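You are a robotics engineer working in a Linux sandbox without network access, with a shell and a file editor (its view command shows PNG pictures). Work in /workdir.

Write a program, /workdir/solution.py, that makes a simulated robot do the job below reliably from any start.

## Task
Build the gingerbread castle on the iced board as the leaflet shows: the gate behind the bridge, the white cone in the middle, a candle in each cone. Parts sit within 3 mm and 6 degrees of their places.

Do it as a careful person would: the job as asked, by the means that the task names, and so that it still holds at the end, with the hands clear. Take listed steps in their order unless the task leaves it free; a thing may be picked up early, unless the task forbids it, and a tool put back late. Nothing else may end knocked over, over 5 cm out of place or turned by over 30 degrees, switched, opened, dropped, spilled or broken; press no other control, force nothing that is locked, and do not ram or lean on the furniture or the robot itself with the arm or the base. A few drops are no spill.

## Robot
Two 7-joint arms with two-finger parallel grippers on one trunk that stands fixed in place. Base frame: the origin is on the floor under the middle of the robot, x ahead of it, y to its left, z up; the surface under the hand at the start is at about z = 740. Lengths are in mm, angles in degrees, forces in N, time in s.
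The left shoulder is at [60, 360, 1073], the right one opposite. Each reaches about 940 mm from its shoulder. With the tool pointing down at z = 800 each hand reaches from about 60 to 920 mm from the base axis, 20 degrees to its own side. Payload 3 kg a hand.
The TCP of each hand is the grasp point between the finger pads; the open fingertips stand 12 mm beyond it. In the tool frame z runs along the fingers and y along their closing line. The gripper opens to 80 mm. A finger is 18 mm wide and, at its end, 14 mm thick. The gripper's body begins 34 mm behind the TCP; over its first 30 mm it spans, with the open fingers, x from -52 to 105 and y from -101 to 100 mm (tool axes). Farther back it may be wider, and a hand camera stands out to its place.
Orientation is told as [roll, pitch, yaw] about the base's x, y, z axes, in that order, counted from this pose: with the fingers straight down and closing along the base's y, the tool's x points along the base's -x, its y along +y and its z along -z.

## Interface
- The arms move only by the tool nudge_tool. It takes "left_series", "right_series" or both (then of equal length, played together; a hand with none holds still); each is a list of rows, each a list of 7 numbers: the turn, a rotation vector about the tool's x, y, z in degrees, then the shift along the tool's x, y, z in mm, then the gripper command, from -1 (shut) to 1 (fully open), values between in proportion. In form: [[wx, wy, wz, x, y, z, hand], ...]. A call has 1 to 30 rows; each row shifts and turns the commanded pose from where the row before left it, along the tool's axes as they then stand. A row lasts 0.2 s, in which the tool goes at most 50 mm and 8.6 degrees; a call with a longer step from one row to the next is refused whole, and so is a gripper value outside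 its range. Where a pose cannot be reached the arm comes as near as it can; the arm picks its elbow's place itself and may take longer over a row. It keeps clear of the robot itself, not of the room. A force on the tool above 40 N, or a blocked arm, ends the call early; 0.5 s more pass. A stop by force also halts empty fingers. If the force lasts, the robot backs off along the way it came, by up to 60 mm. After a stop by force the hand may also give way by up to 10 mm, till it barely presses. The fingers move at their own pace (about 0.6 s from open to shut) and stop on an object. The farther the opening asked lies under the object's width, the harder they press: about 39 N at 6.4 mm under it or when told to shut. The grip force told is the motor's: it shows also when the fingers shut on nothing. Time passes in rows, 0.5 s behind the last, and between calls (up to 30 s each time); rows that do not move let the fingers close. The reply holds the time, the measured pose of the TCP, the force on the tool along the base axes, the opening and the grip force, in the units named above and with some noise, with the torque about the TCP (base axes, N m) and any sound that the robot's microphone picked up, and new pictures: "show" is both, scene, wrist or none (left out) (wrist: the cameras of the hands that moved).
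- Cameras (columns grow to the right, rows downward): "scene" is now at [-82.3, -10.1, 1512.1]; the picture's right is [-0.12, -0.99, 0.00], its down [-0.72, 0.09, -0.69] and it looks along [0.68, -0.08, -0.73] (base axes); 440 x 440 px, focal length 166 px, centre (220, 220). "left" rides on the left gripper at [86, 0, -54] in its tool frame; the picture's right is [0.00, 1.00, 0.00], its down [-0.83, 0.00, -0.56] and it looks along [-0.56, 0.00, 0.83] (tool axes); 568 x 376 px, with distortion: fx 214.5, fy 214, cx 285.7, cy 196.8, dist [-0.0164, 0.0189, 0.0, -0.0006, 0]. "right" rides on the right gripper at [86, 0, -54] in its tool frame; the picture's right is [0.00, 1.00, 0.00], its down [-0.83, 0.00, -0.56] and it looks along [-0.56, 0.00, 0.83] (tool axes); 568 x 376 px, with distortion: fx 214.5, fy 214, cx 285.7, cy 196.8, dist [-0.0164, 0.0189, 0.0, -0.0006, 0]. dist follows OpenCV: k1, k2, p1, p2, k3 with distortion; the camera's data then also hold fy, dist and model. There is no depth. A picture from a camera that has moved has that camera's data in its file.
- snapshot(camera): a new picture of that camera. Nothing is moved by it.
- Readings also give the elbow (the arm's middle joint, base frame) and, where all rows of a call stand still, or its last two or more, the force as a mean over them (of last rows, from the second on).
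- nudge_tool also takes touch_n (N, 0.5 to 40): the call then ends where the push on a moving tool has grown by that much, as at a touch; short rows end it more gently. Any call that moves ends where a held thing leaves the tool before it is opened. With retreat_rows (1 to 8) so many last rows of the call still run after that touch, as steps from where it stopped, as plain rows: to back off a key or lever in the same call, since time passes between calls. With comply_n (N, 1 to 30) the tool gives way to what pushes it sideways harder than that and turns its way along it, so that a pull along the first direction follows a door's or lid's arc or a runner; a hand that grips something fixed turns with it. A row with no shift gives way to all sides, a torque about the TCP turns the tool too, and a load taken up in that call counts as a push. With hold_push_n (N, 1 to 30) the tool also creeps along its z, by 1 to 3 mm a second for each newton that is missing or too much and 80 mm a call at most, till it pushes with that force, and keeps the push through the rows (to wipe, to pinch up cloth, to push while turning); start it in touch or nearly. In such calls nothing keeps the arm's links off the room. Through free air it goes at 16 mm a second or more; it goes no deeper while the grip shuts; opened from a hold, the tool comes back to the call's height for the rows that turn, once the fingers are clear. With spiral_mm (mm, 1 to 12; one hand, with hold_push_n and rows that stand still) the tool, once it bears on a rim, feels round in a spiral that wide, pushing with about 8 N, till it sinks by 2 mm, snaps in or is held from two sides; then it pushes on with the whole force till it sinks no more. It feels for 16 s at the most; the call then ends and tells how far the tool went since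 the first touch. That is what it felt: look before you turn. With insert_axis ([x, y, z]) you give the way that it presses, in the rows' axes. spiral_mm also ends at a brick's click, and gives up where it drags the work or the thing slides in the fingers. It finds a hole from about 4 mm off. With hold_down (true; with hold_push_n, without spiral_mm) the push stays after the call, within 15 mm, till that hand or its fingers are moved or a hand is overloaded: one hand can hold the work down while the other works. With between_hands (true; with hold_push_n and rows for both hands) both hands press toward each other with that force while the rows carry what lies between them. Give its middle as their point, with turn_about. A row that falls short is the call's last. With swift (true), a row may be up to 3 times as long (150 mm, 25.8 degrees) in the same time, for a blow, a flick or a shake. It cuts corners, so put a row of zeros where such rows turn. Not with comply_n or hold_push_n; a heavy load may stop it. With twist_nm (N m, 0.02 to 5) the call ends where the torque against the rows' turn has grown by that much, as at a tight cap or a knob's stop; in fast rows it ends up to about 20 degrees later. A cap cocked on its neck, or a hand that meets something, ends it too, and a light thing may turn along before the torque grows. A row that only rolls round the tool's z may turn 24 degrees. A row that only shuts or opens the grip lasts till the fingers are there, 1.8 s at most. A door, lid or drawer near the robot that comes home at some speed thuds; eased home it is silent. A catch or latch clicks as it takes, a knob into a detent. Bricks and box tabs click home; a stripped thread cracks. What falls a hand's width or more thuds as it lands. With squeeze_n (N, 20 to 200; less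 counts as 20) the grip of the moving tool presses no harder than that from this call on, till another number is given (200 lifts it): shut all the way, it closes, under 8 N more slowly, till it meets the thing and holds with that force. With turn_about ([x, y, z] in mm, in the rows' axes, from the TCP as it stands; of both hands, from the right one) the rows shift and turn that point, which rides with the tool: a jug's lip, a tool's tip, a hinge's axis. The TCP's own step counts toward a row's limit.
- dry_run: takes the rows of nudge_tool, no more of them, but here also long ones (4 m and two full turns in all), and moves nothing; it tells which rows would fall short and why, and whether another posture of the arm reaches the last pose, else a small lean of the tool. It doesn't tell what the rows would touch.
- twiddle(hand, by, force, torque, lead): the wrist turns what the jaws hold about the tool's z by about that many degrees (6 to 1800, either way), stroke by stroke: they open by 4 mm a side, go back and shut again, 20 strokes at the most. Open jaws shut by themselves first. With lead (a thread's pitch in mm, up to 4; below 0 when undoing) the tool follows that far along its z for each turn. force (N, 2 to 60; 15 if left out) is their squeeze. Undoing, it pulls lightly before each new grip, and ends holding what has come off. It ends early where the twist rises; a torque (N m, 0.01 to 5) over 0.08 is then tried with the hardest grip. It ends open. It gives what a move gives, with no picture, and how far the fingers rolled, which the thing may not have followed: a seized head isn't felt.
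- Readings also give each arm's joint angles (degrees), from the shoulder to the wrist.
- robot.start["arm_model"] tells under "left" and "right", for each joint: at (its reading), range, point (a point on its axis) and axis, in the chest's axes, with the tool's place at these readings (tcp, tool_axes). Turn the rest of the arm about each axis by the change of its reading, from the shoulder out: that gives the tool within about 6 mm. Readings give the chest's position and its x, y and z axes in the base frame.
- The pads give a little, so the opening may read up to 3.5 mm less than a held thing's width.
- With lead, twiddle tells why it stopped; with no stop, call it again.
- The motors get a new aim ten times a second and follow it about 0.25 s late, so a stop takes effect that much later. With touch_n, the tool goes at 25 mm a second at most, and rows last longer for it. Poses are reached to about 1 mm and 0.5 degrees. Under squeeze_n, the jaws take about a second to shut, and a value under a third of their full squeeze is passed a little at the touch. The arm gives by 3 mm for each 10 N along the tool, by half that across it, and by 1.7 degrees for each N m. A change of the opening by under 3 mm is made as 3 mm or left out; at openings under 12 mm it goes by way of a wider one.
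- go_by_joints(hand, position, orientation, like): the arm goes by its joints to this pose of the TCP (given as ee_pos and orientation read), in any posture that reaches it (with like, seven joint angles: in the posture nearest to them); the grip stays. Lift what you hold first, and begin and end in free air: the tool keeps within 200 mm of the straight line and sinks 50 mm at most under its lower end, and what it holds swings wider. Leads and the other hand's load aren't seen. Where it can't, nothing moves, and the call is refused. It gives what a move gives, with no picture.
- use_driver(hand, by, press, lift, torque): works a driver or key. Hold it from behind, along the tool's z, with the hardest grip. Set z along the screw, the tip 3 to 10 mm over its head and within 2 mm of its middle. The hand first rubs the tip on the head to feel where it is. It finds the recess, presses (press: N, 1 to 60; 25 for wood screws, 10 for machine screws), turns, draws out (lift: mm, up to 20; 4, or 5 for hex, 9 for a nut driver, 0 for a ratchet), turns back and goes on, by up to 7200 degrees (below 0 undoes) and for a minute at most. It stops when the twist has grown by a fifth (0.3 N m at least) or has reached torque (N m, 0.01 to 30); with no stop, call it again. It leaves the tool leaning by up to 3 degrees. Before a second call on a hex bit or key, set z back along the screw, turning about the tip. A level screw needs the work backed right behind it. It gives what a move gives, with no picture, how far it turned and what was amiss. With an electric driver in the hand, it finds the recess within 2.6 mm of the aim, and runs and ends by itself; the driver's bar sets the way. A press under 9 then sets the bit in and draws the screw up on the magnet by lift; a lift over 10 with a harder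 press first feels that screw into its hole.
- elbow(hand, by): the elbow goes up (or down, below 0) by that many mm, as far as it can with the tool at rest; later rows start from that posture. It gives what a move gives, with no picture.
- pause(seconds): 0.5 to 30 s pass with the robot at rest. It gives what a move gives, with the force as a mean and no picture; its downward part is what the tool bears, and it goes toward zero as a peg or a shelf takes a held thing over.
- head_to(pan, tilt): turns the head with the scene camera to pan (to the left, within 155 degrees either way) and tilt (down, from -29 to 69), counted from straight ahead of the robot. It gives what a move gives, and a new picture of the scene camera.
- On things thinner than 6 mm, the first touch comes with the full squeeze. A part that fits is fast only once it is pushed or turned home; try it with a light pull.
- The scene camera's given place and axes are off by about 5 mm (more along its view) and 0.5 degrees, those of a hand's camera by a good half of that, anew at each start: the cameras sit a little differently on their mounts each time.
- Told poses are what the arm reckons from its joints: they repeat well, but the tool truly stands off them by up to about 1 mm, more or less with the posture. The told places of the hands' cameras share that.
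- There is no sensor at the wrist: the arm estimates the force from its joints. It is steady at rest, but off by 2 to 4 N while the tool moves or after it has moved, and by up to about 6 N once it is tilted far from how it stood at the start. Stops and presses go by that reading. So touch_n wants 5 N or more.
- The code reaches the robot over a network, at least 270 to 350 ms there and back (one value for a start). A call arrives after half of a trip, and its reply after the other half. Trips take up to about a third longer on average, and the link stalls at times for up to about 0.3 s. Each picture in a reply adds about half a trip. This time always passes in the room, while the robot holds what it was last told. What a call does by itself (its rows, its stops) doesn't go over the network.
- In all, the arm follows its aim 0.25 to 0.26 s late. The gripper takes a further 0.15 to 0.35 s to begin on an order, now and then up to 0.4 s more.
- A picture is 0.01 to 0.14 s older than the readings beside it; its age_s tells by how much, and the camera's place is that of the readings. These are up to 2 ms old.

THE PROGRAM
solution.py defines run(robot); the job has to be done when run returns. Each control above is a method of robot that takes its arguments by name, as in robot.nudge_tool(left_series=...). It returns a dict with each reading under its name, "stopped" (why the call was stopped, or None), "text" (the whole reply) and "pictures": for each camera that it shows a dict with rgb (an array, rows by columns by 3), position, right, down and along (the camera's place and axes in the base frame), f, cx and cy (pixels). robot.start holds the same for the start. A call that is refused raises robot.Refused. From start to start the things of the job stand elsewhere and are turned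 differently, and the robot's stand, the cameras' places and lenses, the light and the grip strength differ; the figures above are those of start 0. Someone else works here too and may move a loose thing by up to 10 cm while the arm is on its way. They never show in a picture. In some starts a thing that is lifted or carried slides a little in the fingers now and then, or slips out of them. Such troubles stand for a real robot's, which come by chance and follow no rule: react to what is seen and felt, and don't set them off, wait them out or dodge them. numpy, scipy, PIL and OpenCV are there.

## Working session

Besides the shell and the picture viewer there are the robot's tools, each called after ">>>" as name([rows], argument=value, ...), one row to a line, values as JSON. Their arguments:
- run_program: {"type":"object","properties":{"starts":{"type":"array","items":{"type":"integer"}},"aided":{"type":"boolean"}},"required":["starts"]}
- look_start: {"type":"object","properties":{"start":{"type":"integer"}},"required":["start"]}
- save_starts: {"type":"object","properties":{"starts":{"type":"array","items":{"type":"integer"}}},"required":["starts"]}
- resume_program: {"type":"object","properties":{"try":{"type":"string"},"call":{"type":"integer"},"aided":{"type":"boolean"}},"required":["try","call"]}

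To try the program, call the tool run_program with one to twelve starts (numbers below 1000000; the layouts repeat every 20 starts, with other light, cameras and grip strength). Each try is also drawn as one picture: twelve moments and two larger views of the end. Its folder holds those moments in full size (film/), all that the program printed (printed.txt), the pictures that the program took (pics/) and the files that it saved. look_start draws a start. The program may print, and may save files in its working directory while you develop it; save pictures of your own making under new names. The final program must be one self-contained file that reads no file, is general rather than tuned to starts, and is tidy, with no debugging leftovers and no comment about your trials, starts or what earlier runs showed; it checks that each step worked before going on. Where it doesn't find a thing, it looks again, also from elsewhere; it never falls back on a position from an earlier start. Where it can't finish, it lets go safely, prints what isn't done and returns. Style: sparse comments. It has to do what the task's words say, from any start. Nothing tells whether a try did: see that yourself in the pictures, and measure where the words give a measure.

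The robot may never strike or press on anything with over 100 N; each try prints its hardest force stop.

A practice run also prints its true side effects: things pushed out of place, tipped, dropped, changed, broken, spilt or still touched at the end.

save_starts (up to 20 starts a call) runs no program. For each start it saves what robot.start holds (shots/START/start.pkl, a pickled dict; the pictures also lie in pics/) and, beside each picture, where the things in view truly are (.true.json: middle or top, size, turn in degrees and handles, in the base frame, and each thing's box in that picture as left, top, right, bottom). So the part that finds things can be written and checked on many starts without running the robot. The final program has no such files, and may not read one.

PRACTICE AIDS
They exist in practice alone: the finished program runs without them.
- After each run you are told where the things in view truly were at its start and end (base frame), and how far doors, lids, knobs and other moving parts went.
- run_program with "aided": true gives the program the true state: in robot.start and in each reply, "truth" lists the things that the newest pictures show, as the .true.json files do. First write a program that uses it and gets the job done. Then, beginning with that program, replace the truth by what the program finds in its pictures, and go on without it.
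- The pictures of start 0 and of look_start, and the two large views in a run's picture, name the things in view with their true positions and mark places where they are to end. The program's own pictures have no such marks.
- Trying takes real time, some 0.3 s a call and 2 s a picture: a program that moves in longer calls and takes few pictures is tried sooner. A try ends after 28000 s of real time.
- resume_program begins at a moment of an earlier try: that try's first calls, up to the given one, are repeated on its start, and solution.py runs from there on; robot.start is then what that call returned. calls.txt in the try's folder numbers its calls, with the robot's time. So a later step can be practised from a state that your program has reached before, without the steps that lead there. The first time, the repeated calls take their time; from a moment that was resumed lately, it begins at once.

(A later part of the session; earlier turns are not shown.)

```bash
cd /workdir && cat src/45_find.py src/50_arm.py
```

```text
# ---------------------------------------------------------------- finding things

class Thing:
    def __init__(self, kind, pose):
        self.kind, self.pose, self.place, self.socket = kind, pose, None, 0

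    @property
    def shape(self):
        return SHAPES[self.kind]

    @property
    def body(self):
        return self.shape, self.pose

    @property
    def middle(self):
        return apply(self.pose, self.shape.middle)

    @property
    def top(self):
        return apply(self.pose, self.shape.corners)[:, 2].max()


def grid(centre, half, step):
    ticks = np.arange(-half, half + 1e-6, step)
    return np.stack([*np.meshgrid(centre[0] + ticks, centre[1] + ticks, indexing="ij"), np.zeros((len(ticks),) * 2)], -1)


def correlate(image, kernel):
    return cv2.filter2D(np.float32(image), -1, np.float32(kernel), borderType=cv2.BORDER_CONSTANT)


def spot_board(view, centre, half, others=()):
    """The board's rough pose and how well (up to 1) the icing's colours agree with it."""
    points, step = grid(centre, half, 4) + UP * ICING, 4
    pixels = view.project(points)
    seen = view.inside(pixels) * (1 - lookup(np.float32(view.blind(others)), pixels))
    green, blue = (seen * (2 * lookup(view.maps[c], pixels) - 1) for c in ("green", "blue"))
    best = (None, -1)
    for yaw in range(0, 360, 4):
        local = apply(frame(BOARD_MIDDLE, -yaw), grid((0, 0), 168, step))

        def within(patches, more=0):
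            return np.any([(abs(local - at)[..., :2] < (w / 2 + more, d / 2 + more)).all(-1) for w, d, at in patches], 0)
        moat, plate = within(MOATS), [(200, 236, BOARD_MIDDLE)]
        icing = within(plate) & ~within(POCKETS) & ~moat
        bare = within(plate, 12) & ~icing
        score = 0.4 * correlate(green, icing / icing.sum() - bare / bare.sum()) + 0.2 * correlate(blue, moat / moat.sum())
        at = np.unravel_index(score.argmax(), score.shape)
        if score[at] > best[1]:
            best = frame(points[at], yaw) @ frame(-BOARD_MIDDLE), score[at]
    return best


def find_border(views, origin, yaws, ahead, across):
    """The frame on the middle of a straight stretch, 420 long, where the table's warm colour ends.

    It is sought ahead of origin in the directions yaws; where none shows, it is taken to be as near as can be.
    """
    mesh = np.stack(np.broadcast_arrays(np.arange(*ahead, 3.0)[:, None], np.arange(*across, 10.0), 0), -1)
    maps = [np.float32(np.dstack([ramp(v.rgb[..., 0] - v.rgb[..., 2], 15, 50), 1 - v.blind([])])) for v in views]
    best = frame((*origin[:2], TABLE), np.mean(yaws)) @ frame(mesh[0].mean(0)), 0.12
    for yaw in yaws:
        axes = frame((*origin[:2], TABLE), yaw)
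        warmth, seen = np.moveaxis([lookup(m, v.project(apply(axes, mesh))) for m, v in zip(maps, views)], -1, 0)
        seen = (seen[:, :-4] > 0.9) & (seen[:, 4:] > 0.9)
        drop, count = (ndimage.uniform_filter1d(1.0 * a.sum(0), 42, mode="constant")
                       for a in ((warmth[:, :-4] - warmth[:, 4:]) * seen, seen))
        clear = drop / (count + 0.7)
        i, j = np.unravel_index(clear.argmax(), clear.shape)
        if clear[i, j] > best[1]:
            best = axes @ frame(mesh[i + 2, j]), clear[i, j]
    return best[0]


class Room:
    """What the hands keep off: the door along the table's left edge, its handle, and the leaflet."""
    OUTLINE = np.vstack([hand_shape(80).edges[::4, 0], hand_shape(80).corners, np.c_[circle(70, 12), np.full(12, -200)]])

    def __init__(self, views, centre):
        self.edge = find_border(views, centre, [90], (460, 800), (-420, 0))[1, 3]
        self.handle = centre[0] - 60
        self.leaflet = inverse(find_border(views, centre, range(-16, 17, 2), (140, 420), (-330, 330)))

    def gap(self, tool):
        points = apply(tool, self.OUTLINE)
        door = self.edge + np.where(points[:, 0] < self.handle, -18, 30) - points[:, 1]
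        x, y, z = apply(self.leaflet, points).T
        return min(door.min(), np.maximum(0.58 * z - x, abs(y) - 235).min())


def shading(views, pose, normal, spots, beside, others):
    """How much brighter a face is at spots than beside them, and the weight of that evidence."""
    total = weight = 0.0
    spots, beside = apply(pose, spots), apply(pose, beside)
    for view in views:
        ray = view.eye - spots.mean(0)
        size = ray @ pose[:3, :3] @ normal * view.focal[0] / (ray @ ray)
        seen = view.sees(spots, [*view.hand, *others]) & view.sees(beside, [*view.hand, *others])
        if size > 0.1 and seen.any():
            a, b = (lookup(view.rgb, view.project(p[seen])).mean() + 5 for p in (spots, beside))
            weight += size * seen.mean()
            total += size * seen.mean() * (a - b) / (a + b)
    return total, weight


def presence(views, shape, pose, others):
    """The share of a shape's area in the views that has its colour, and that area in pixels."""
    solid, total, area = shape.solids[0], 0.0, 0.0
    points = apply(pose, solid.inner)
    for view in views:
        seen = view.sees(points, others, 8)
        for hand, tool in view.hand:
            seen[seen] = ~hand.hides(tool, view.eye, points[seen], 3.0)
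        size = solid.radius * solid.girth * (view.focal[0] / np.linalg.norm(points.mean(0) - view.eye)) ** 2 / len(points)
        total += size * lookup(view.filled(solid.colour), view.project(points[seen])).sum()
        area += size * seen.sum()
    return total / (area + 1e-6), area


def face_points(xs, y, zs):
    return np.array([(x, y, z) for x in xs for z in zs], float)


def identify(views, kind, pose, others):
    """What the marks on a thing say: its kind, its pose with the grooves to +x and +y, and if that is sure."""
    if kind == "tower":
        spots, beside = face_points((-2, 2), 18, range(44, 59, 2)), face_points((-12, 12), 18, range(44, 59, 2))
        bright = np.array([shading(views, pose @ frame(yaw=90 * k), (0, 1, 0), spots, beside, others)[0] for k in range(4)])
        bright = bright[2:] - bright[:2]
        if bright[0] < 0:
            pose = pose @ frame(yaw=180)
        if bright[0] * bright[1] > 0:
            pose = pose @ frame(yaw=90)
        return kind, pose, abs(bright).min() > 0.03
    if kind in ("wall", "gate"):
        spots, beside = face_points((-4, 4), 3, range(20, 37, 2)), face_points((-21, 21), 3, range(24, 41, 2))
        faces = [shading(views, pose @ frame(yaw=yaw), (0, 1, 0), beside, beside * (1.65, 1, 1), others) for yaw in (0, 180)]
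        arch = [shading(views, pose @ frame(yaw=yaw), (0, 1, 0), spots, beside * (1.65, 1, 1), others) for yaw in (0, 180)]
        (windows, weight), (arch, _) = np.sum(faces, 0), np.sum(arch, 0)
        return "wall" if windows + arch > 0 else "gate", pose, abs(windows + arch) > 0.03
    if "cone" in kind:
        band, pink = apply(pose, np.c_[circle(16.2), np.full(28, 6)]), []
        for view in views:
            seen = view.sees(band, [*view.hand, *others])
            seen &= ((view.eye - band) * unit(band - band.mean(0))).sum(1) > 0.3 * np.linalg.norm(view.eye - band[0])
            pink += list(lookup(view.maps["pink"], view.project(band[seen])))
        return "pink cone" if np.sum(pink) > 0.2 * len(pink) else "white cone", pose, len(pink) > 4
    return kind, pose, True


class Search:
    """Looks for shapes in the space that all views show in the shape's colour."""
    STEP = 2.0

    def __init__(self, views, centre, half):
        self.views, self.ground = views, grid(centre, half, self.STEP)
        self.pixels = functools.lru_cache(None)(lambda z: [v.project(self.ground + UP * z) for v in views])

    def evidence(self, colour, others):
        maps = []
        for view in self.views:
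            own = cv2.erode(cv2.dilate(view.filled(colour), np.ones((7, 7), np.uint8)), np.ones((5, 5), np.uint8))
            open_ = 1 - np.float32(view.blind(others))
            maps.append(np.dstack([(1 - own) * open_, open_]))

        @functools.lru_cache(None)
        def level(z):
            values = np.array([lookup(m, p) for m, p in zip(maps, self.pixels(z))])
            against, count = values[..., 0], values[..., 1].sum(0)
            return (1 - against.max(0) - against.sum(0) / (count + 1e-3)) * np.minimum(count, 2) / 2
        return level

    def candidates(self, solid, rests, others):
        """Poses of a solid, best first; rests are its possible poses over the origin."""
        level = self.evidence(solid.colour, others)
        around = grid((0, 0), 2 * np.ceil(solid.radius / 2) + 8, self.STEP)
        scores = []
        for rest in rests:
            heights = apply(rest, solid.corners)[:, 2]
            middle, score, count = apply(rest, solid.middle) * (1, 1, 0), 0, 0
            for z in np.unique(np.round(np.linspace(heights.min(), heights.max(), 9)[1::2] / 2) * 2):
                distance = solid.distance(apply(inverse(rest), around + middle + UP * z))
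                core, halo = distance < -0.5, (distance > 2.5) & (distance < 7)
                if core.any():
                    score, count = score + correlate(level(z), core / core.sum() - 0.5 * halo / halo.sum()), count + 1
            scores.append(score / count)
        best, which = np.max(scores, 0), np.argmax(scores, 0)
        peaks = np.argwhere((best == ndimage.maximum_filter(best, 9)) & (best > 0.3))
        for at in sorted(map(tuple, peaks), key=lambda at: -best[at])[:12]:
            rest = rests[which[at]]
            yield shifted(rest, self.ground[at] - apply(rest, solid.middle) * (1, 1, 0))


# ---------------------------------------------------------------- arms

class Arm:
    SQUEEZE = 20

    def __init__(self, robot, name):
        self.robot, self.name, self.side = robot, name, SIDE[name]
        self.shoulder = np.array([60.0, 360.0 * self.side, 1073.0])
        self.room = self.load = self.hold = None
        self.note(robot.start)
        self.asked = self.opening
        self.mount = inverse(self.tool) @ told_pose(robot.start["pictures"][name])
        self.balance = NEUTRAL

    def note(self, reply):
        roll, pitch, yaw = reply[self.name + "_orientation"]
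        self.tool = frame(reply[self.name + "_ee_pos"], yaw, pitch, roll) @ TOOL_DOWN
        self.opening = reply[self.name + "_opening"]
        self.joints = np.array(reply[self.name + "_joint angles"])
        if self.load:
            self.load.pose = self.tool @ self.hold

    @property
    def home(self):
        return tool_pose((335, min(370 * self.side, self.room.edge - 150), 1050))

    @property
    def parked(self):
        return np.linalg.norm((self.tool - self.home)[:3, 3]) < 10

    def bearing(self, point):
        return heading(point - self.shoulder)

    def angles(self, pose):
        """Roll, pitch and yaw of a tool pose, and the yaw's offset from the middle of the wrist's range."""
        roll, pitch, yaw = Rotation.from_matrix((pose @ TOOL_DOWN)[:3, :3]).as_euler("xyz", degrees=True)
        middle = self.bearing(pose[:3, 3]) - 45 * self.side
        return roll, pitch, middle + wrap(yaw - middle), wrap(yaw - middle)

    def stretch(self, pose):
        axis = pose[:3, 2]
        flange = pose[:3, 3] - 207 * axis - self.shoulder
        return np.linalg.norm(flange - 88 * unit(flange - axis * (flange @ axis)))

    def effort(self, pose):
        """How awkward a tool pose is, also when raised; infinite if out of reach or too near the room."""
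        stretch = max(self.stretch(pose), self.stretch(at_height(pose, CRUISE)))
        lean = 180 - tilt(pose)
        if stretch > 703 or self.stretch(pose) < 240 or lean > 58:
            return np.inf
        turn, gap = abs(self.angles(pose)[3]), self.room.gap(pose)
        if turn > 152 or gap < 8:
            return np.inf
        return 1.5 * (lean / 10) ** 2 + max(0, stretch - 680) / 5 + (turn / 100) ** 4 + max(0, 30 - gap) / 8

    def between(self, start, goal, pace, turn=8.0):
        """Poses on the way from start to goal; at a brisk pace they ease in and out."""
        a, b = (np.r_[p[:3, 3], self.angles(p)[:3]] for p in (start, goal))
        n = int(np.ceil(max(np.linalg.norm((b - a)[:3]) / pace, np.abs(b - a)[3:].sum() / turn, 1e-3)))
        steps = np.r_[0.4, np.ones(n), 0.4] if 10 < pace < 100 else np.ones(n)
        return [frame(x[:3], x[5], x[4], x[3]) @ TOOL_DOWN for x in a + np.outer(np.cumsum(steps) / steps.sum(), b - a)]

    def rows(self, path, *paces):
        poses = [self.tool]
        for goal in path:
            poses += self.between(poses[-1], goal, *paces)
        steps = [untwist(inverse(a) @ b).tolist() for a, b in zip(poses, poses[1:])]
        return [[*step[3:], *step[:3], self.grip] for step in steps]

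    @property
    def grip(self):
        return float(np.clip(self.asked / 40 - 1, -1, 1))

    def send(self, rows, **options):
        try:
            reply = self.robot.nudge_tool(**{self.name + "_series": rows}, squeeze_n=self.SQUEEZE, **options)
        except self.robot.Refused as refusal:
            raise Trouble(f"a move was refused: {refusal}")
        self.note(reply)
        if self.load and self.opening < 2.5:
            raise Trouble(f"the {self.load.kind} has slipped out of the hand")
        return reply

    def straighten(self):
        """Takes back the sideways swing that the elbow gathers as the hand turns; the hand stays."""
        swing = self.joints[2] + 6 * self.side
        if abs(swing) > 12:
            roll, pitch, yaw, _ = self.angles(self.tool)
            like = self.joints + swing * np.array([1.0, 0, -1.1, 0, 0, 0, 0])
            with contextlib.suppress(self.robot.Refused):
                self.note(self.robot.go_by_joints(hand=self.name, position=self.tool[:3, 3].tolist(),
                                                  orientation=[roll, pitch, wrap(yaw)], like=like.tolist()))

    def can_follow(self, path):
        rows = self.rows(path, 400, 100)
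        try:
            return "every row is in reach" in self.robot.dry_run(**{self.name + "_series": rows})["text"]
        except self.robot.Refused:
            return False

    def move(self, *path, pace=45):
        rows = self.rows(path, pace)
        for i in range(0, len(rows), 30):
            stopped = self.send(rows[i:i + 30])["stopped"]
            if stopped:
                raise Trouble(f"the {self.name} arm was stopped: {stopped}")
        miss = untwist(inverse(self.tool) @ path[-1])
        if np.linalg.norm(miss[:3]) > 8 or np.linalg.norm(miss[3:]) > 3:
            raise Trouble(f"the {self.name} arm fell short")

    def feel(self, *path, pace=2, force=6):
        """Moves slowly and tells whether a touch ended the move."""
        rows = self.rows(path, pace, 2)
        return any(self.send(rows[i:i + 30], touch_n=force)["stopped"] for i in range(0, len(rows), 30))

    def set_opening(self, opening):
        self.asked = opening
        self.send([[0, 0, 0, 0, 0, 0, self.grip]])

    def look(self):
        picture = self.send([[0, 0, 0, 0, 0, 0, self.grip]], show="wrist")["pictures"][self.name]
        return View(picture, self.tool @ self.mount, self.balance, self.tool, self.opening)
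```

```bash
cd /workdir && cat src/60_plan.py src/65_scene.py
```

```text
# ---------------------------------------------------------------- planning

@dataclasses.dataclass
class Handling:
    """How a kind of part is gripped and set in."""
    count: int
    width: float
    height: float
    symmetry: int
    entry: float
    before: float
    after: float
    yaws: tuple = (0,)
    offsets: tuple = (0,)
    slack: float = 0
    socket: float = 0
    play: tuple = (2, 2, 2, 5, 5, 3)

    def grasps(self):
        return [tool_pose((0, 0, self.height), yaw) @ frame((offset, 0, 0), pitch=pitch)
                for pitch in (0, 10, -10, 20, -20, 30, -30, 42, -42, 52, -52)
                for yaw in self.yaws for offset in self.offsets]

    def turns(self):
        return [frame(yaw=360 * k / self.symmetry) for k in range(self.symmetry)]


PARTS = {
    "keep": Handling(1, 48, 83, 4, 6, 70, 62),
    "tower": Handling(4, 36, 63, 1, 6, 58, 50, yaws=(0, 90, 180, 270)),
    "wall": Handling(3, 6, 58, 2, 87, 28, 15, slack=22, socket=18, play=(2, 0.7, 1.5, 0.7, 1.5, 0.7)),
    "gate": Handling(1, 6, 58, 2, 87, 28, 15, slack=22, socket=18, play=(2, 0.7, 1.5, 0.7, 1.5, 0.7)),
    "bridge": Handling(1, 30, 17, 2, 6, 48, 37, yaws=(90,), offsets=(0, 6, -6, 10, -10), slack=5),
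    "pink cone": Handling(4, 32, 18, 24, 8, 52, 46),
    "white cone": Handling(1, 32, 18, 24, 8, 52, 46),
    "candle": Handling(5, 6, 33, 24, 14, 24, 20, socket=13),
}


class Place:
    """Where a part belongs in the castle's frame, and the places that carry it."""

    def __init__(self, step, kind, at, yaw=0, on=()):
        self.step, self.kind, self.pose, self.on = step, kind, frame(at, yaw), on
        self.thing = None


def leaflet():
    floor = -UP * POCKET_DEPTH
    keep = Place(1, "keep", floor)
    towers = [Place(2, "tower", at + floor, 90 * k) for k, at in enumerate(CORNERS)]
    panels = [Place(3, "wall" if k else "gate", (CORNERS[k] + CORNERS[k - 3]) / 2, 90 * k, (towers[k], towers[k - 3]))
              for k in range(4)]
    cones = [Place(5, "pink cone", t.pose[:3, 3] + UP * 85, on=(t,)) for t in towers]
    cones.append(Place(6, "white cone", floor + UP * 105, on=(keep,)))
    candles = [Place(c.step + 2, "candle", c.pose[:3, 3] + UP * 36, on=(c,)) for c in cones]
    return [keep, *towers, *panels, Place(4, "bridge", BRIDGE_AT + floor), *cones, *candles]


def gap_between(shape, pose, others, limit=12.0):
    """The least distance, up to limit, from a shape to others; below zero where they overlap."""
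    points, gap = apply(pose, shape.edges[:, 0]), limit
    for other, place in others:
        near = np.linalg.norm(points - apply(place, other.middle), axis=1) < other.radius + 25
        if near.any():
            gap = min(gap, other.distance(place, points[near]).min(),
                      shape.distance(pose, apply(place, other.edges[:, 0])).min())
        if gap < -30:
            break
    return gap


def hand_gap(tool, opening, others):
    """As gap_between, also to the trays; away from the fingers their rims count."""
    hand = hand_shape(round(opening))
    corners = apply(tool, hand.corners)
    floor = TRAY + 14 * (hand.corners[:, 2] < -30)
    return min((corners[:, 2] - floor).min() + 1.5, gap_between(hand, tool, others))


@dataclasses.dataclass
class Stance:
    """A part's pose, the tool's pose on it, and how far over that the hand has to let go."""
    cost: float
    pose: np.ndarray = None
    tool: np.ndarray = None
    short: float = 0.0


def room_for(tool, opening, others, slack):
    """The least rise, up to slack, that keeps the hand clear, and the gap then."""
    rise, gap = 0.0, hand_gap(tool, opening, others)
    while gap < 2.5 and rise + 2.5 - gap <= slack:
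        rise = min(slack, rise + max(2.6 - gap, 1))
        gap = hand_gap(shifted(tool, UP * rise), opening, others)
    return rise, gap


def stance(arm, part, pose, grasp, opening, others, slack=0, below=np.inf):
    """The best of a part's equal poses for one grasp."""
    best = Stance(below)
    poses = [pose @ turn for turn in part.turns]
    efforts = [arm.effort(p @ grasp) for p in poses]
    for k in np.argsort(efforts):
        if efforts[k] >= best.cost:
            break
        rise, gap = room_for(poses[k] @ grasp, opening, others, slack)
        cost = efforts[k] + 0.2 * rise + 0.7 * max(0, 8 - gap)
        if gap >= 2.5 and cost < best.cost:
            best = Stance(cost, poses[k], poses[k] @ grasp, rise)
    return best if best.pose is not None else Stance(np.inf)


@dataclasses.dataclass
class Transfer:
    cost: float
    arm: Arm = None
    thing: Thing = None
    grasp: int = 0
    pick: Stance = None
    put: Stance = None


def plan_transfer(arms, thing, targets, others, burden, below=np.inf):
    """The best way for one arm to take a thing to one of the target poses."""
    part, best = PARTS[thing.kind], Transfer(below)
    for (k, grasp), arm in itertools.product(enumerate(part.grasps), arms):
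        extra = burden(arm, thing, k) + abs(grasp[:2, 3]).sum() / 10
        least = [min(arm.effort(p @ turn @ grasp) for p in poses for turn in part.turns)
                 for poses in ([thing.pose], targets)]
        if extra + sum(least) >= best.cost:
            continue
        pick = stance(arm, part, thing.pose, grasp, part.before, others, 0, best.cost - extra - least[1])
        for target in targets if pick.pose is not None else ():
            put = stance(arm, part, target, grasp, part.after, others, part.slack, best.cost - extra - pick.cost)
            if put.pose is not None:
                best = Transfer(extra + pick.cost + put.cost, arm, thing, k, pick, put)
    return best if best.arm else Transfer(np.inf)


# ---------------------------------------------------------------- keeping track of things

SURVEY = ((0, -5, 310), (-60, 20, 290), (60, 10, 290), (-45, -5, 260), (100, 0, 260), (0, 28, 260))
RESTING = (0.8, 0.8, 0.6, 0.4, 0.4, 1)


class Scene:
    """Knows where the board and the parts are, and moves the hands about to find that out."""

    def __init__(self, robot):
        self.robot = robot
        self.arms = [Arm(robot, name) for name in ("right", "left")]
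        self.places = leaflet()
        self.board = self.room = None
        self.things, self.spots, self.trays, self.traces = [], [], [], []

    def bodies(self, but=None):
        return [t.body for t in self.things if t is not but]

    def obstacles(self, but=None):
        return self.bodies(but) + [(BOARD, self.board)]

    @property
    def centre(self):
        return apply(self.board, BOARD_MIDDLE)

    def set_board(self, pose):
        for thing in self.things:
            if thing.place:
                thing.pose = pose @ inverse(self.board) @ thing.pose
        self.board = pose

    def forget(self, thing):
        self.things.remove(thing)
        if thing.place:
            thing.place.thing = None

    def lose(self, thing):
        self.forget(thing)
        self.traces.append(thing.middle)

    def lacking(self):
        known = collections.Counter(t.kind for t in self.things)
        return collections.Counter({kind: part.count for kind, part in PARTS.items()}) - known

    def route(self, arm, start, goal):
        """Poses from start to goal that keep the hand and its load above all things and off the door."""
        points = hand_shape(80).corners
        if arm.load:
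            points = np.vstack([points, apply(arm.hold, arm.load.shape.corners) + (0, 0, 12)])
        a, b = start[:2, 3], goal[:2, 3]
        top = TRAY + max([64] + [SHAPES[kind].height for kind in self.lacking()])
        for thing in self.things:
            at = thing.middle[:2]
            nearest = a + (b - a) * np.clip((at - a) @ (b - a) / ((b - a) @ (b - a) + 1e-6), 0, 1)
            if thing is not arm.load and np.linalg.norm(at - nearest) < (170 if thing.place else 270):
                top = max(top, thing.top)
        z = top + 25 - min((points @ p[2, :3]).min() for p in arm.between(start, goal, 999, 15) + [start])
        ends = [at_height(p, max(z, p[2, 3])) for p in (start, goal)]
        path = ends
        for aside in range(20, 200, 20):
            way = [p for leg in zip(path, path[1:]) for p in arm.between(*leg, 25)]
            if min(map(self.room.gap, way)) > min(20, *map(self.room.gap, ends)) - 3:
                break
            path = [ends[0], *(shifted(p, (-aside / 3, -aside, 0)) for p in ends), ends[1]]
        return (path if start[2, 3] < z - 3 else path[1:]) + ([goal] if goal[2, 3] < z else [])

    def travel(self, arm, goal, short=False):
        """Goes to goal, or with short only to over it, once the other arm is out of the way."""
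        self.make_way(arm)
        path = self.route(arm, arm.tool, goal)
        top = max(p[2, 3] for p in path)
        if path[0][2, 3] > arm.tool[2, 3] and np.allclose(path[0][:2], arm.tool[:2]):
            arm.move(path.pop(0))
        arm.straighten()
        down = len(path) > 1 and goal[2, 3] < top - 25
        arm.move(*(path[:-1] if down else path))
        arm.straighten()
        if down and not short:
            arm.move(goal)

    def park(self, arm):
        if not arm.parked:
            arm.move(*self.route(arm, arm.tool, arm.home))

    def make_way(self, arm):
        for other in self.arms:
            if other is not arm:
                self.park(other)

    def look_at(self, arm, target, turn, pitch, distance):
        """A view of target from about that side, steepness and distance, as the reach allows."""
        for share, k in itertools.product((1, 0.5, 0), range(8)):
            yaw = arm.bearing(target) + share * turn * arm.side * (1 - 0.1 * k)
            pose = camera_pose(target, distance + 8 * k, yaw, pitch - 6 * k)
            pose = at_height(pose, max(p[2, 3] for p in self.route(arm, pose, pose)))
            pose = shifted(pose, (0, min(0, self.room.gap(pose) - 30), 0))
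            if arm.effort(pose) < np.inf:
                if arm.load is None:
                    self.make_way(arm)
                    self.rise(arm)
                    arm.asked = 80
                self.travel(arm, pose)
                return arm.look()
        raise Trouble("a place to look at is out of reach")

    def rise(self, arm):
        clear = self.route(arm, arm.tool, arm.tool)[0]
        if clear[2, 3] > arm.tool[2, 3] + 10:
            arm.move(clear)

    def nearest_arm(self, point):
        return min(self.arms, key=lambda arm: np.linalg.norm(point[:2] - arm.shoulder[:2]))

    def find_board(self):
        pictures = self.robot.start["pictures"]
        views = [View(pictures["scene"], told_pose(pictures["scene"]))]
        views += [View(pictures[arm.name], arm.tool @ arm.mount, NEUTRAL, arm.tool, arm.opening) for arm in self.arms]
        turns = [(0, 50), (-25, 45), (25, 45), (0, 65), (0, 35)]
        while True:
            self.board, score = spot_board(views[0], (600, 0), 440)
            if score < 0.4:
                self.board, score = max((spot_board(v, (600, 0), 440) for v in views), key=lambda found: found[1])
            if score >= 0.4:
                break
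            if not turns:
                raise Trouble("the board was not found")
            pan, down = turns.pop(0)
            picture = self.robot.head_to(pan=pan, tilt=down)["pictures"]["scene"]
            views[0] = View(picture, told_pose(picture))
        self.room = Room(views, self.centre)
        for arm in self.arms:
            arm.room = self.room

    def calibrate(self, arm):
        """Finds how the camera sits on the hand, and its colour cast, from the board and the finger pads."""
        for turns in ((60, 0, -60), (-45, 10, 45), (30, -10, -70)):
            views = [self.look_at(arm, self.centre, turn, -5 if abs(turn) > 20 else -15, 240) for turn in turns]
            icing = np.vstack([v.rgb[v.maps["icing"] > 0.8] for v in views])
            if len(icing) < 5000:
                continue
            balance = np.median(chroma(icing), axis=1) - GREEN, np.median(icing.mean(1))
            for view in views:
                view.set_balance(balance)
            guess, _ = spot_board(views[1], self.centre, 160)
            fit = Fit(views, [(BOARD, guess)], (20, 20, 0.3, 0.05, 0.05, 5), self.bodies(),
                      (10, 10, 6, 4, 2.5, 2, 2), lens_sigma=(4, 4, 6, 0.7, 0.7, 0.7))
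            self.set_board(upright(fit.pose, ICING))
            if fit.share > 0.55:
                arm.mount, arm.balance = arm.mount @ fit.lens, balance
                return
        raise Trouble(f"the {arm.name} camera could not be set by the board")

    def refit(self, views, thing, sigma=(20, 20, 0.5, 0.02, 0.02, 20), reaches=(4, 2.5, 2), but=None):
        if PARTS[thing.kind].symmetry > 4:
            sigma = (*sigma[:5], 0.01)
        return Fit(views, [thing.body], sigma, self.obstacles(but or thing), reaches)

    def search(self, views, centre):
        """Adds the lacking things that show in the views."""
        space, found = Search(views, centre, 220), []
        for kinds in (["keep"], ["tower"], ["wall", "gate"], ["white cone", "pink cone"], ["bridge"], ["candle"]):
            shape, symmetry = SHAPES[kinds[0]], PARTS[kinds[0]].symmetry
            yaws = [0] if symmetry > 4 else range(0, 180 if symmetry == 2 else 90, 6)
            if not any(self.lacking()[kind] for kind in kinds):
                continue
            for pose in space.candidates(shape.solids[0], [frame(UP * TRAY, yaw) for yaw in yaws], self.bodies()):
                if gap_between(shape, pose, self.bodies()) < -2:
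                    continue
                thing = Thing(identify(views, kinds[0], pose, self.bodies())[0], pose)
                fit = self.refit(views, thing)
                if fit.share > 0.3 and fit.support > 25 and sum(self.lacking()[kind] for kind in kinds):
                    thing.pose = upright(fit.pose, TRAY)
                    self.things.append(thing)
                    found.append(thing)
        unsure = []
        for thing in found:
            thing.pose = upright(self.refit(views, thing).pose, TRAY)
            thing.kind, thing.pose, sure = identify(views, thing.kind, thing.pose, self.bodies(thing))
            if not sure:
                unsure.append(thing)
        counts = collections.Counter(t.kind for t in self.things)
        return found, unsure + [t for t in found if counts[t.kind] > PARTS[t.kind].count]

    def review(self, views, but=None):
        """Forgets the things that should show plainly in the views and do not."""
        gone = []
        for thing in self.things:
            near = [v for v in views if np.linalg.norm(thing.middle - v.eye) < 380 and v.sees(thing.middle[None], (), 20)]
            colour, area = presence(near, *thing.body, self.obstacles(thing))
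            if thing is not but and area > 40 and colour < 0.25:
                fit = self.refit(near, thing, RESTING, (3, 2))
                if fit.extent > 25 and fit.share < 0.15:
                    gone.append(thing)
        for thing in gone:
            self.lose(thing)
        return gone

    def survey(self, centre):
        """Looks round centre from three sides, and from more while things there are unclear."""
        arm, views, found = self.nearest_arm(centre), [], []
        for side in SURVEY:
            views.append(self.look_at(arm, np.r_[centre[:2], ICING], *side))
            if len(views) >= 3:
                for thing in found:
                    self.forget(thing)
                self.review(views)
                found, unsure = self.search(views, centre)
                if not unsure:
                    break
        return found

    def get_to_know(self):
        self.find_board()
        for arm in self.arms:
            self.calibrate(arm)
            self.trays.append(self.centre + (0, 315 * arm.side, 0))
            found = self.survey(self.trays[-1])
            for thing in found:
                thing.socket = PARTS[thing.kind].socket
            if sum(t.kind == "tower" or "cone" in t.kind for t in found) > 5:
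                (x, y), size, yaw = cv2.minAreaRect(np.float32([t.pose[:2, 3] for t in found]))
                steps = np.linspace(-0.5, 0.5, 7)
                self.spots = apply(frame((x, y, TRAY), yaw), [(i * size[0], j * size[1], 0) for i in steps for j in steps])

    def find_lacking(self):
        """Looks where things were last seen, then all over the table."""
        for centre in [*self.traces[::-1][:2], self.centre, *self.trays]:
            if self.lacking():
                self.survey(centre)
        self.traces = []

    def follow_board(self, views):
        def fit_at(pose, sigma, reaches):
            castle = [(t.shape, pose @ inverse(self.board) @ t.pose) for t in self.things if t.place]
            return Fit(views, [(BOARD, pose), *castle], sigma, [t.body for t in self.things if not t.place], reaches)
        fit = fit_at(upright(self.board, ICING), (0.7, 0.7, 0.5, 0.08, 0.08, 0.15), (3, 2, 2))
        if fit.share < 0.4:
            guesses = [self.board] + [spot_board(v, self.centre, 180)[0] for v in views]
            fits = [fit_at(upright(g, ICING), (8, 8, 0.5, 0.08, 0.08, 4), (12, 10, 6, 4, 2.5, 2)) for g in guesses]
            fit = max(fits, key=lambda fit: fit.share)
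            if fit.share < 0.45:
                raise Trouble("the board is not where it was")
        self.set_board(fit.pose)

    def verify(self, thing, views, marks):
        """Takes a part off the list of placed ones if it sits askew or, with marks, is the wrong one or way round."""
        seated = self.refit(views, thing, RESTING, (3, 2))
        free = max((self.refit(views, Thing(thing.kind, shifted(thing.pose, UP * z)), PARTS[thing.kind].play, (5, 3, 2), thing)
                    for z in range(0, 20, 4)), key=lambda fit: fit.support)
        off = np.linalg.norm(apply(free.pose, thing.shape.middle) - thing.middle)
        turn = np.linalg.norm(untwist(inverse(thing.pose) @ free.pose)[3:])
        kind, pose, sure = identify(views, thing.kind, thing.pose, self.obstacles(thing))
        if (off > 2.6 or turn > 5) and free.support > 1.25 * seated.support + 8 and free.share > max(0.35, seated.share + 0.05):
            thing.pose = free.pose
        elif marks and sure and (kind != thing.kind or not np.allclose(pose, thing.pose)):
            thing.kind, thing.pose = kind, pose
        else:
            return True
        thing.place.thing = thing.place = None
        return False

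    def inspect(self, step=None):
        """Looks at the castle from three sides and tells whether its parts sit right."""
        arm = self.nearest_arm(self.centre)
        views = [self.look_at(arm, self.board[:3, 3] + UP * 50, *side) for side in ((0, 0, 270), (-65, 10, 270), (65, 10, 270))]
        self.follow_board(views)
        gone = self.review(views)
        return all([self.verify(t, views, t.place.step == step) for t in self.things if t.place]) and not gone
```

```bash
cd /workdir && cat src/70_build.py dev/hook.py dev/data.py mk.sh
```

```text
# ---------------------------------------------------------------- the job

HELD = (4, 0.4, 4, 0.4, 5, 0.5)
NUDGES = [(0, 0), (0, 0), (0, 1.2), (0, -1.2), (1.2, 0), (-1.2, 0), (1.3, 1.3), (-1.3, -1.3), (1.3, -1.3), (-1.3, 1.3)]


class Builder(Scene):
    def __init__(self, robot):
        super().__init__(robot)
        self.failures = collections.Counter()
        self.job = None

    def burden(self, arm, thing, grasp):
        return 6 * self.failures[arm.name, thing.kind, grasp] + 0.5 * arm.parked

    def plan_direct(self, place):
        best = Transfer(np.inf)
        for thing in self.things:
            if thing.kind == place.kind and not thing.place:
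                plan = plan_transfer(self.arms, thing, [self.board @ place.pose], self.obstacles(thing), self.burden, best.cost)
                best = plan if plan.arm else best
        return best

    def plan_relay(self, place):
        """A transfer to a free spot of the tray from where the part can be taken to its place."""
        best, target = Transfer(np.inf), self.board @ place.pose
        symmetry = PARTS[place.kind].symmetry
        yaws = [0] if symmetry > 4 else range(0, 360 // symmetry, 45)
        for thing in (t for t in self.things if t.kind == place.kind and not t.place):
            others = self.obstacles(thing)
            spots = sorted(self.spots, key=lambda spot: np.linalg.norm(spot - target[:3, 3]))
            spots = [s for s in spots if gap_between(thing.shape, frame(s), self.bodies(thing), 25) >= 25][:12]
            for spot, yaw in itertools.product(spots[::2] + spots[1::2], yaws):
                between = frame(spot, yaw)
                second = plan_transfer(self.arms, Thing(thing.kind, between), [target], others, self.burden, best.cost)
                if second.arm:
                    first = plan_transfer(self.arms, thing, [between], others, self.burden, best.cost - second.cost)
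                    if first.arm:
                        first.cost += second.cost
                        best = first
                if best.cost < 6:
                    return best
        return best

    def plan(self, place):
        """A transfer that the arm can follow, and whether it ends at the place."""
        for _ in range(12):
            plan, direct = self.plan_direct(place), True
            if plan.cost > 30 and PARTS[place.kind].width > 20:
                relay = self.plan_relay(place)
                if relay.cost + 15 < plan.cost:
                    plan, direct = relay, False
            if not plan.arm:
                break
            self.make_way(plan.arm)
            ends = [[shifted(s.tool, UP * 130), s.tool, shifted(s.tool, UP * 130)] for s in (plan.pick, plan.put)]
            if plan.arm.can_follow(ends[0] + ends[1]):
                return plan, direct
            self.failures[plan.arm.name, place.kind, plan.grasp] += 3
        raise Trouble(f"there is no way to bring a {place.kind} to its place")

    def over(self, thing, tool):
        """The tool pose raised till the fingertips are clear over the thing."""
        return at_height(tool, thing.top + 32)

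    def confirm(self, thing, view):
        fit = self.refit([view], thing, (3, 3, 0.6, 0.02, 0.02, 1.5), (8, 4, 2.5, 2))
        if fit.extent > 12:
            if fit.share < 0.25:
                self.lose(thing)
                raise Trouble(f"the {thing.kind} is not where it was")
            thing.pose = fit.pose

    def pick(self, plan):
        arm, thing, part = plan.arm, plan.thing, PARTS[plan.thing.kind]
        thing.pose, grasp = plan.pick.pose, part.grasps[plan.grasp]
        self.rise(arm)
        arm.asked = part.before
        self.travel(arm, self.over(thing, thing.pose @ grasp))
        view = arm.look()
        self.confirm(thing, view)
        for gone in self.review([view], thing):
            raise Trouble(f"a {gone.kind} is not where it was")
        goal = thing.pose @ grasp
        if arm.feel(shifted(self.over(thing, goal), -UP * 10), goal, pace=5, force=8):
            raise Trouble(f"the hand met something on its way to the {thing.kind}")
        self.confirm(thing, arm.look())
        off = untwist(inverse(arm.tool) @ thing.pose @ grasp)
        if np.linalg.norm(off[:3]) > 4:
            raise Trouble(f"the {thing.kind} is not between the fingers")
        arm.set_opening(0)
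        if abs(arm.opening - part.width + 1) > 3:
            arm.set_opening(part.before)
            self.lose(thing)
            raise Trouble(f"the {thing.kind} was not gripped")
        plan.pick.pose = thing.pose
        arm.load, arm.hold = thing, twist(off * (1, 0, 1, 0, 1, 0)) @ inverse(grasp)
        arm.move(shifted(arm.tool, UP * 20), pace=8)

    def follow_load(self, arm, view):
        thing = arm.load
        fit = Fit([view], [thing.body], HELD, self.obstacles(thing), (10, 5, 3, 2), about=arm.tool)
        if fit.share < 0.2:
            raise Trouble(f"the {thing.kind} is not seen in the hand")
        thing.pose, arm.hold = fit.pose, inverse(arm.tool) @ fit.pose

    def align(self, arm, target, place, height):
        """Holds the load at about that height over its target, and gives the target as last seen."""
        on_board = inverse(self.board) @ target
        for _ in range(5):
            view = arm.look()
            self.follow_load(arm, view)
            if place:
                self.follow_board(view)
                target = self.board @ on_board
            off = untwist(inverse(target) @ arm.load.pose)
            if off[2] < height + 8 and np.linalg.norm(off[:2]) < 2 and np.linalg.norm(off[3:]) < 1.5:
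                return target
            goal = shifted(target, UP * height) @ inverse(arm.hold)
            level = [at_height(goal, max(goal[2, 3], arm.tool[2, 3]))] if np.linalg.norm(off[:2]) > 4 else []
            arm.move(*level, goal, pace=25)
        raise Trouble(f"the {arm.load.kind} does not come to rest over its place")

    def lower(self, arm, target, entry):
        """Lowers the load into its seat, as far as the hand has room, and tells whether it got there."""
        thing, part = arm.load, PARTS[arm.load.kind]
        seated = target @ inverse(arm.hold)
        short, gap = room_for(seated, part.after, self.obstacles(thing), part.slack)
        if gap < 1:
            raise Trouble(f"the hand has no room to set the {thing.kind} in")
        goal = shifted(seated, UP * (short or -1.5))
        arm.move(shifted(seated, UP * (entry + 5)), pace=5)
        arm.move(shifted(seated, UP * (entry + 2.5)), pace=5)
        for force in (6, 8):
            arm.feel(shifted(goal, UP * max(0, arm.tool[2, 3] - goal[2, 3] - 1)), goal, force=force, pace=2 if entry < 20 else 4)
            if (arm.tool - seated)[2, 3] < short + 2.5:
                return True
        arm.move(shifted(arm.tool, UP * (seated[2, 3] + entry + 12 - arm.tool[2, 3])), pace=8)
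        return False

    def put(self, arm, target, place=None, entry=0):
        thing, part = arm.load, PARTS[arm.load.kind]
        self.travel(arm, shifted(target, UP * (entry + 14)) @ inverse(arm.hold), short=True)
        for nudge in NUDGES:
            target = self.align(arm, target, place, entry + 12)
            if self.lower(arm, target @ frame((*nudge, 0)), entry):
                break
        else:
            raise Trouble(f"the {thing.kind} does not go in")
        arm.set_opening(part.after)
        arm.load, thing.pose, thing.place, thing.socket = None, target, place, entry
        if place:
            place.thing = thing
        arm.move(shifted(arm.tool, UP * 12), self.over(thing, arm.tool), pace=15)
        self.check(thing, arm.look())

    def check(self, thing, view):
        if thing.place:
            self.follow_board(view)
        self.refit([view], thing, (1.5, 1.5, 3, 1, 1, 2), (6, 3, 2))
        for gone in self.review([view]):
            raise Trouble(f"a {gone.kind} is not where it was")

    def free_hands(self):
        for arm in self.arms:
            thing = arm.load
            if thing:
                arm.set_opening(0)
                if abs(arm.opening - PARTS[thing.kind].width) > 5:
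                    arm.load = None
                    self.lose(thing)
                else:
                    self.put(arm, self.job.pick.pose, None, thing.socket)

    def next_place(self):
        empty = [p for p in self.places if not p.thing]
        return min(empty, key=lambda p: (p.step, -(self.board @ p.pose)[0, 3]), default=None)

    def work(self):
        self.free_hands()
        while place := self.next_place():
            self.find_lacking()
            self.job, direct = self.plan(place)
            self.pick(self.job)
            if direct:
                self.put(self.job.arm, self.job.put.pose, place, PARTS[place.kind].entry)
            else:
                self.put(self.job.arm, self.job.put.pose)
        for side in SURVEY[:3] + ((-100, 0, 260), (100, 0, 260), (0, -25, 240)):
            self.look_at(self.nearest_arm(self.centre), self.board[:3, 3] + UP * 60, *side)
        for arm in self.arms:
            self.park(arm)

    def build(self):
        self.get_to_know()
        for _ in range(5):
            try:
                return self.work()
            except Trouble as trouble:
                print(trouble)
        raise Trouble("too much went wrong")


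def run(robot):
    try:
        Builder(robot).build()
    except Trouble as trouble:
        print("Not done:", trouble)


# ================================================================ development logging
import pickle, time, os, traceback
np.set_printoptions(precision=1, suppress=True, linewidth=200)
_LOG = open('log.txt', 'w'); _N = [0, 0]; _B = []; _LAST = {}
def say(*a): print(*a, file=_LOG, flush=True)
def _truth(kind, at):
    names = {'keep': 'big ginger', 'tower': 'grooved', 'panel': 'panel', 'bridge': 'bridge', 'pink cone': 'pink', 'white cone': 'white', 'candle': 'candle', 'board': 'board'}
    ts = [t for t in _LAST.get('truth') or [] if names[kind] in t['name']]
    if not ts: return ''
    t = min(ts, key=lambda t: np.linalg.norm(np.array(t['centre']) - at))
    return 'T(d%s yaw%g tilt%g)' % (np.array(t['centre']) - at, t['yaw'], t['tilt'])
_send = Arm.send
def send(self, rows, **o):
    r = _send(self, rows, **o); _N[0] += 1
    if r.get('truth') and o.get('show'): _LAST['truth'] = r['truth']
    _LAST['r'] = r
    extra = [l for l in r['text'].split('\n') if any(w in l.lower() for w in ('sound', 'hear', 'short', 'reach', 'thud'))]
    if r['stopped'] or extra: say('    stop', self.name, str(r['stopped']).split('; the commanded')[0].replace('the force on the tool changed by as much as was asked','touch'), extra, r[self.name + '_ft_force'], 't=%.0f' % r['clock'])
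    return r
Arm.send = send
_look = Arm.look
def look(self):
    v = _look(self); _N[1] += 1; b = _B[0]; r = _LAST['r']
    os.makedirs('v', exist_ok=True)
    pickle.dump(dict(pic=r['pictures'][self.name], arm=self.name, tool=self.tool, mount=self.mount, bal=self.balance, opening=self.opening, board=b.board, truth=r.get('truth'),
                     things=[(t.kind, t.pose, b.places.index(t.place) if t.place else None, t is self.load) for t in b.things], clock=r['clock']), open('v/%03d.pkl' % _N[1], 'wb'))
    say('  look', _N[1], self.name, self.tool[:3, 3], np.array(self.angles(self.tool)[:3]), 'open %.1f t=%.0f' % (self.opening, r['clock']), 'elb', np.array(r[self.name + '_elbow']).round())
    return v
Arm.look = look
_fit = Fit.__init__; _QUIET = [0]
def fit(self, views, bodies, *a, **k):
    _fit(self, views, bodies, *a, **k); shape = bodies[0][0]
    if not _QUIET[0]:
        kind = 'board' if shape is BOARD else [n for n, s in SHAPES.items() if s is shape][0].replace('wall', 'panel').replace('gate', 'panel')
        at = apply(self.pose, shape.middle + ((0, 0, -6) if kind == 'board' else 0))
        say('      fit', kind, self.shift, 'q%.2f n%d' % (self.share, self.extent), 'sd', self.doubt, _truth(kind, at), *(['lens', untwist(self.lens)] if k.get('lens_sigma') else []))
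Fit.__init__ = fit
_search = Builder.search
def search(self, *a, **k):
    _QUIET[0] += 1; t = time.process_time()
    try: r = _search(self, *a, **k)
    finally: _QUIET[0] -= 1
    say('  search %.1fs' % (time.process_time() - t), [(t.kind, *map(int, t.pose[:3, 3]), int(heading(t.pose[:, 0])), int(tilt(t.pose))) for t in r[0]], 'unsure', [t.kind for t in r[1]])
    return r
Builder.search = search
_review = Builder.review
def review(self, *a, **k):
    _QUIET[0] += 1
    try: r = _review(self, *a, **k)
    finally: _QUIET[0] -= 1
    if r: say('  GONE', [(t.kind, t.pose[:3, 3]) for t in r])
    return r
Builder.review = review
_plan = Builder.plan
def save(b):
    os.makedirs('s', exist_ok=True)
    pickle.dump(dict(board=b.board, room=vars(b.room), spots=b.spots, trays=b.trays, traces=b.traces, arms=[(a.mount, a.balance, a.asked) for a in b.arms],
        things=[(t.kind, t.pose, b.places.index(t.place) if t.place else None, t.socket) for t in b.things]), open('s/%07.1f.pkl' % _LAST['r']['clock'], 'wb'))
_move = Arm.move
def move(self, *path, **k):
    _move(self, *path, **k)
    if k.get('pace') == 5: say('    near err', (self.tool - path[-1])[:3, 3], untwist(inverse(path[-1]) @ self.tool)[3:])
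Arm.move = move
def plan(self, place):
    t = time.process_time(); save(self); p, d = _plan(self, place)
    say('PLAN', self.places.index(place), place.kind, p.arm.name, 'direct' if d else 'RELAY', 'cost %.1f' % p.cost, 'grasp', p.grasp, np.array(p.arm.angles(p.pick.tool)[1:3]), np.array(p.arm.angles(p.put.tool)[1:3]), 'short %.1f' % p.put.short, '%.1fs' % (time.process_time() - t))
    return p, d
Builder.plan = plan
_feel = Arm.feel
def feel(self, *path, **k):
    r = _feel(self, *path, **k); say('    feel', r, 'err', (self.tool - path[-1])[:3, 3], untwist(inverse(path[-1]) @ self.tool)[3:], 'F', _LAST['r'][self.name + '_ft_force']); return r
Arm.feel = feel
_tr = Trouble.__init__
def tr(self, *a): say('TROUBLE', *a); _tr(self, *a)
Trouble.__init__ = tr
_init = Builder.__init__
def init(self, robot): _init(self, robot); _B.append(self)
Builder.__init__ = init
_run = run
def run(robot):
    try: _run(robot)
    except Exception: say(traceback.format_exc()); print(traceback.format_exc()[-600:])
    print('calls', _N, 'clock', _LAST['r']['clock'], 'cpu %.0f' % time.process_time())
import sys,glob,pickle,re,numpy as np
for f in sorted(glob.glob('/workdir/src/[0-9]*.py')): exec(compile(open(f).read(),f,'exec'))
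from PIL import Image
NOM=np.eye(4);NOM[:3,:3]=np.array([[0,1,0],[-.8272,0,-.562],[-.562,0,.8272]]).T;NOM[:3,3]=[86,0,-54]
KIND={'big gingerbread tower':'keep','grooved gingerbread tower':'tower','gingerbread gate panel':'gate','gingerbread window panel':'wall','chocolate bridge':'bridge','pink wafer cone':'pink cone','white wafer cone':'white cone','birthday candle':'candle','iced cake board':'board'}
def toolof(r,h):
    a=r[h+'_orientation'];return frame(r[h+'_ee_pos'],a[2],a[1],a[0])@TOOL_DOWN
def truthof(L):
    T={}
    for l in L:
        for t in l[2].get('truth',[]): T[(t['name'],tuple(t['centre']))]=t
    out=[]
    for t in T.values():
        k=KIND[t['name']];P=frame([*t['centre'][:2],t['foot_top_z'][0]],t['yaw'])
        if k=='board': P=at_height(P,758)@frame([0,22,0])
        out.append((k,P))
    return out
def shape(k): return BOARD if k=='board' else SHAPES[k]
PAL={'green':(0,120,0),'icing':(0,110,0),'blue':(0,80,255),'crust':(255,60,0),'wafer':(220,200,0),'pink':(255,0,200),'cocoa':(0,200,200),'white':(90,90,90),'window':(0,0,255)}
def classpic(v): return np.clip(sum(v.maps[k][...,None]*np.array(c) for k,c in PAL.items()),0,255).astype(np.uint8)
def montage(ims,cols,out='/workdir/dev/a.png',sc=1,rot=True):
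    ims=[cv2.resize(np.ascontiguousarray(i[::-1,::-1] if rot else i).astype(np.uint8),None,fx=sc,fy=sc,interpolation=cv2.INTER_CUBIC) for i in ims]
    h=max(i.shape[0] for i in ims);w=max(i.shape[1] for i in ims);W=np.zeros((h*-(-len(ims)//cols),w*cols,3),np.uint8)
    for k,i in enumerate(ims): W[k//cols*h:k//cols*h+i.shape[0],k%cols*w:k%cols*w+i.shape[1]]=i
    Image.fromarray(W).save(out)
def loadrun(d): return pickle.load(open(f'/workdir/runs/{d}/log.pkl','rb'))
def viewof(l,mount=NOM,bal=NEUTRAL):
    n,c,r,last=l;tool=toolof(last,c);return View(r['pictures'][c],tool@mount,bal,tool,last[c+'_opening'])
def greenbal(vs):
    x=np.vstack([v.rgb[v.maps['icing']>.9] for v in vs]);return np.median(chroma(x),axis=1)-GREEN,np.median(x.mean(1))
np.set_printoptions(precision=2,suppress=True,linewidth=200)
def draw(v,items,S=3):
    im=cv2.resize(v.rgb.astype(np.uint8),None,fx=S,fy=S,interpolation=cv2.INTER_CUBIC)
    for i,(sh,P) in enumerate(items):
        p,n,c,s=outline(v,sh,P,v.hand+[o for j,o in enumerate(items) if j!=i]);px=v.project(p);g,cl=find_edges(v,px,n,c,2)
        for q,gg,cc in zip(px,g,cl): cv2.circle(im,tuple(((q+.5)*S-.5).round().astype(int)),1,(0,255,255) if cc>.3 and abs(gg)<.7 else (255,255,0) if cc>.3 else (255,0,255),-1)
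    return im
def calibrate(L,h,T,sel=('cal',)):
    vs=[viewof(l) for l in L if l[1]==h and l[0] in sel];bal=greenbal(vs)
    for v in vs:v.set_balance(bal)
    B=[P for k,P in T if k=='board'][0]
    f=Fit(vs,[(BOARD,B)],(20,20,.3,.05,.05,5),[],reaches=(10,10,6,4,2.5,2,2),lens_sigma=(4,4,6,.7,.7,.7))
    return f,bal,vs,B
def sub(f,a,b):
    f='/workdir/src/'+f if '/' not in f else f
    s=open(f).read();assert s.count(a)==1,(f,a,s.count(a));open(f,'w').write(s.replace(a,b))
def loadv(run,n):
    d=pickle.load(open(glob.glob(f'/workdir/runs/{run}*/v/{n:03d}.pkl')[0],'rb'))
    return View(d['pic'],d['tool']@d['mount'],d['bal'],d['tool'],d['opening']),d
def itemsof(d): return [(SHAPES[k],P) for k,P,_,_ in d['things']]+[(BOARD,d['board'])]
class _R:
    class Refused(Exception): pass
def mkbuilder(start):
    r=_R();r.start=pickle.load(open(f'/workdir/shots/{start%20}/start.pkl','rb'));b=Builder(r);b.find_board();return b
def builder(run,n):
    v,d=loadv(run,n);b=mkbuilder(int(glob.glob(f'/workdir/runs/{run}*')[0].split('start')[-1]));b.board=d['board']
    for k,P,pl,_ in d['things']:
        t=Thing(k,P);b.things.append(t)
        if pl is not None: t.place=b.places[pl];t.place.thing=t
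    return b
#!/bin/bash
# mk.sh [final]
cd /workdir; cat src/[0-9]*.py > solution.py
[ "$1" = final ] || cat dev/hook.py >> solution.py
python3 -m py_compile solution.py && wc -l solution.py; rm -rf __pycache__
```

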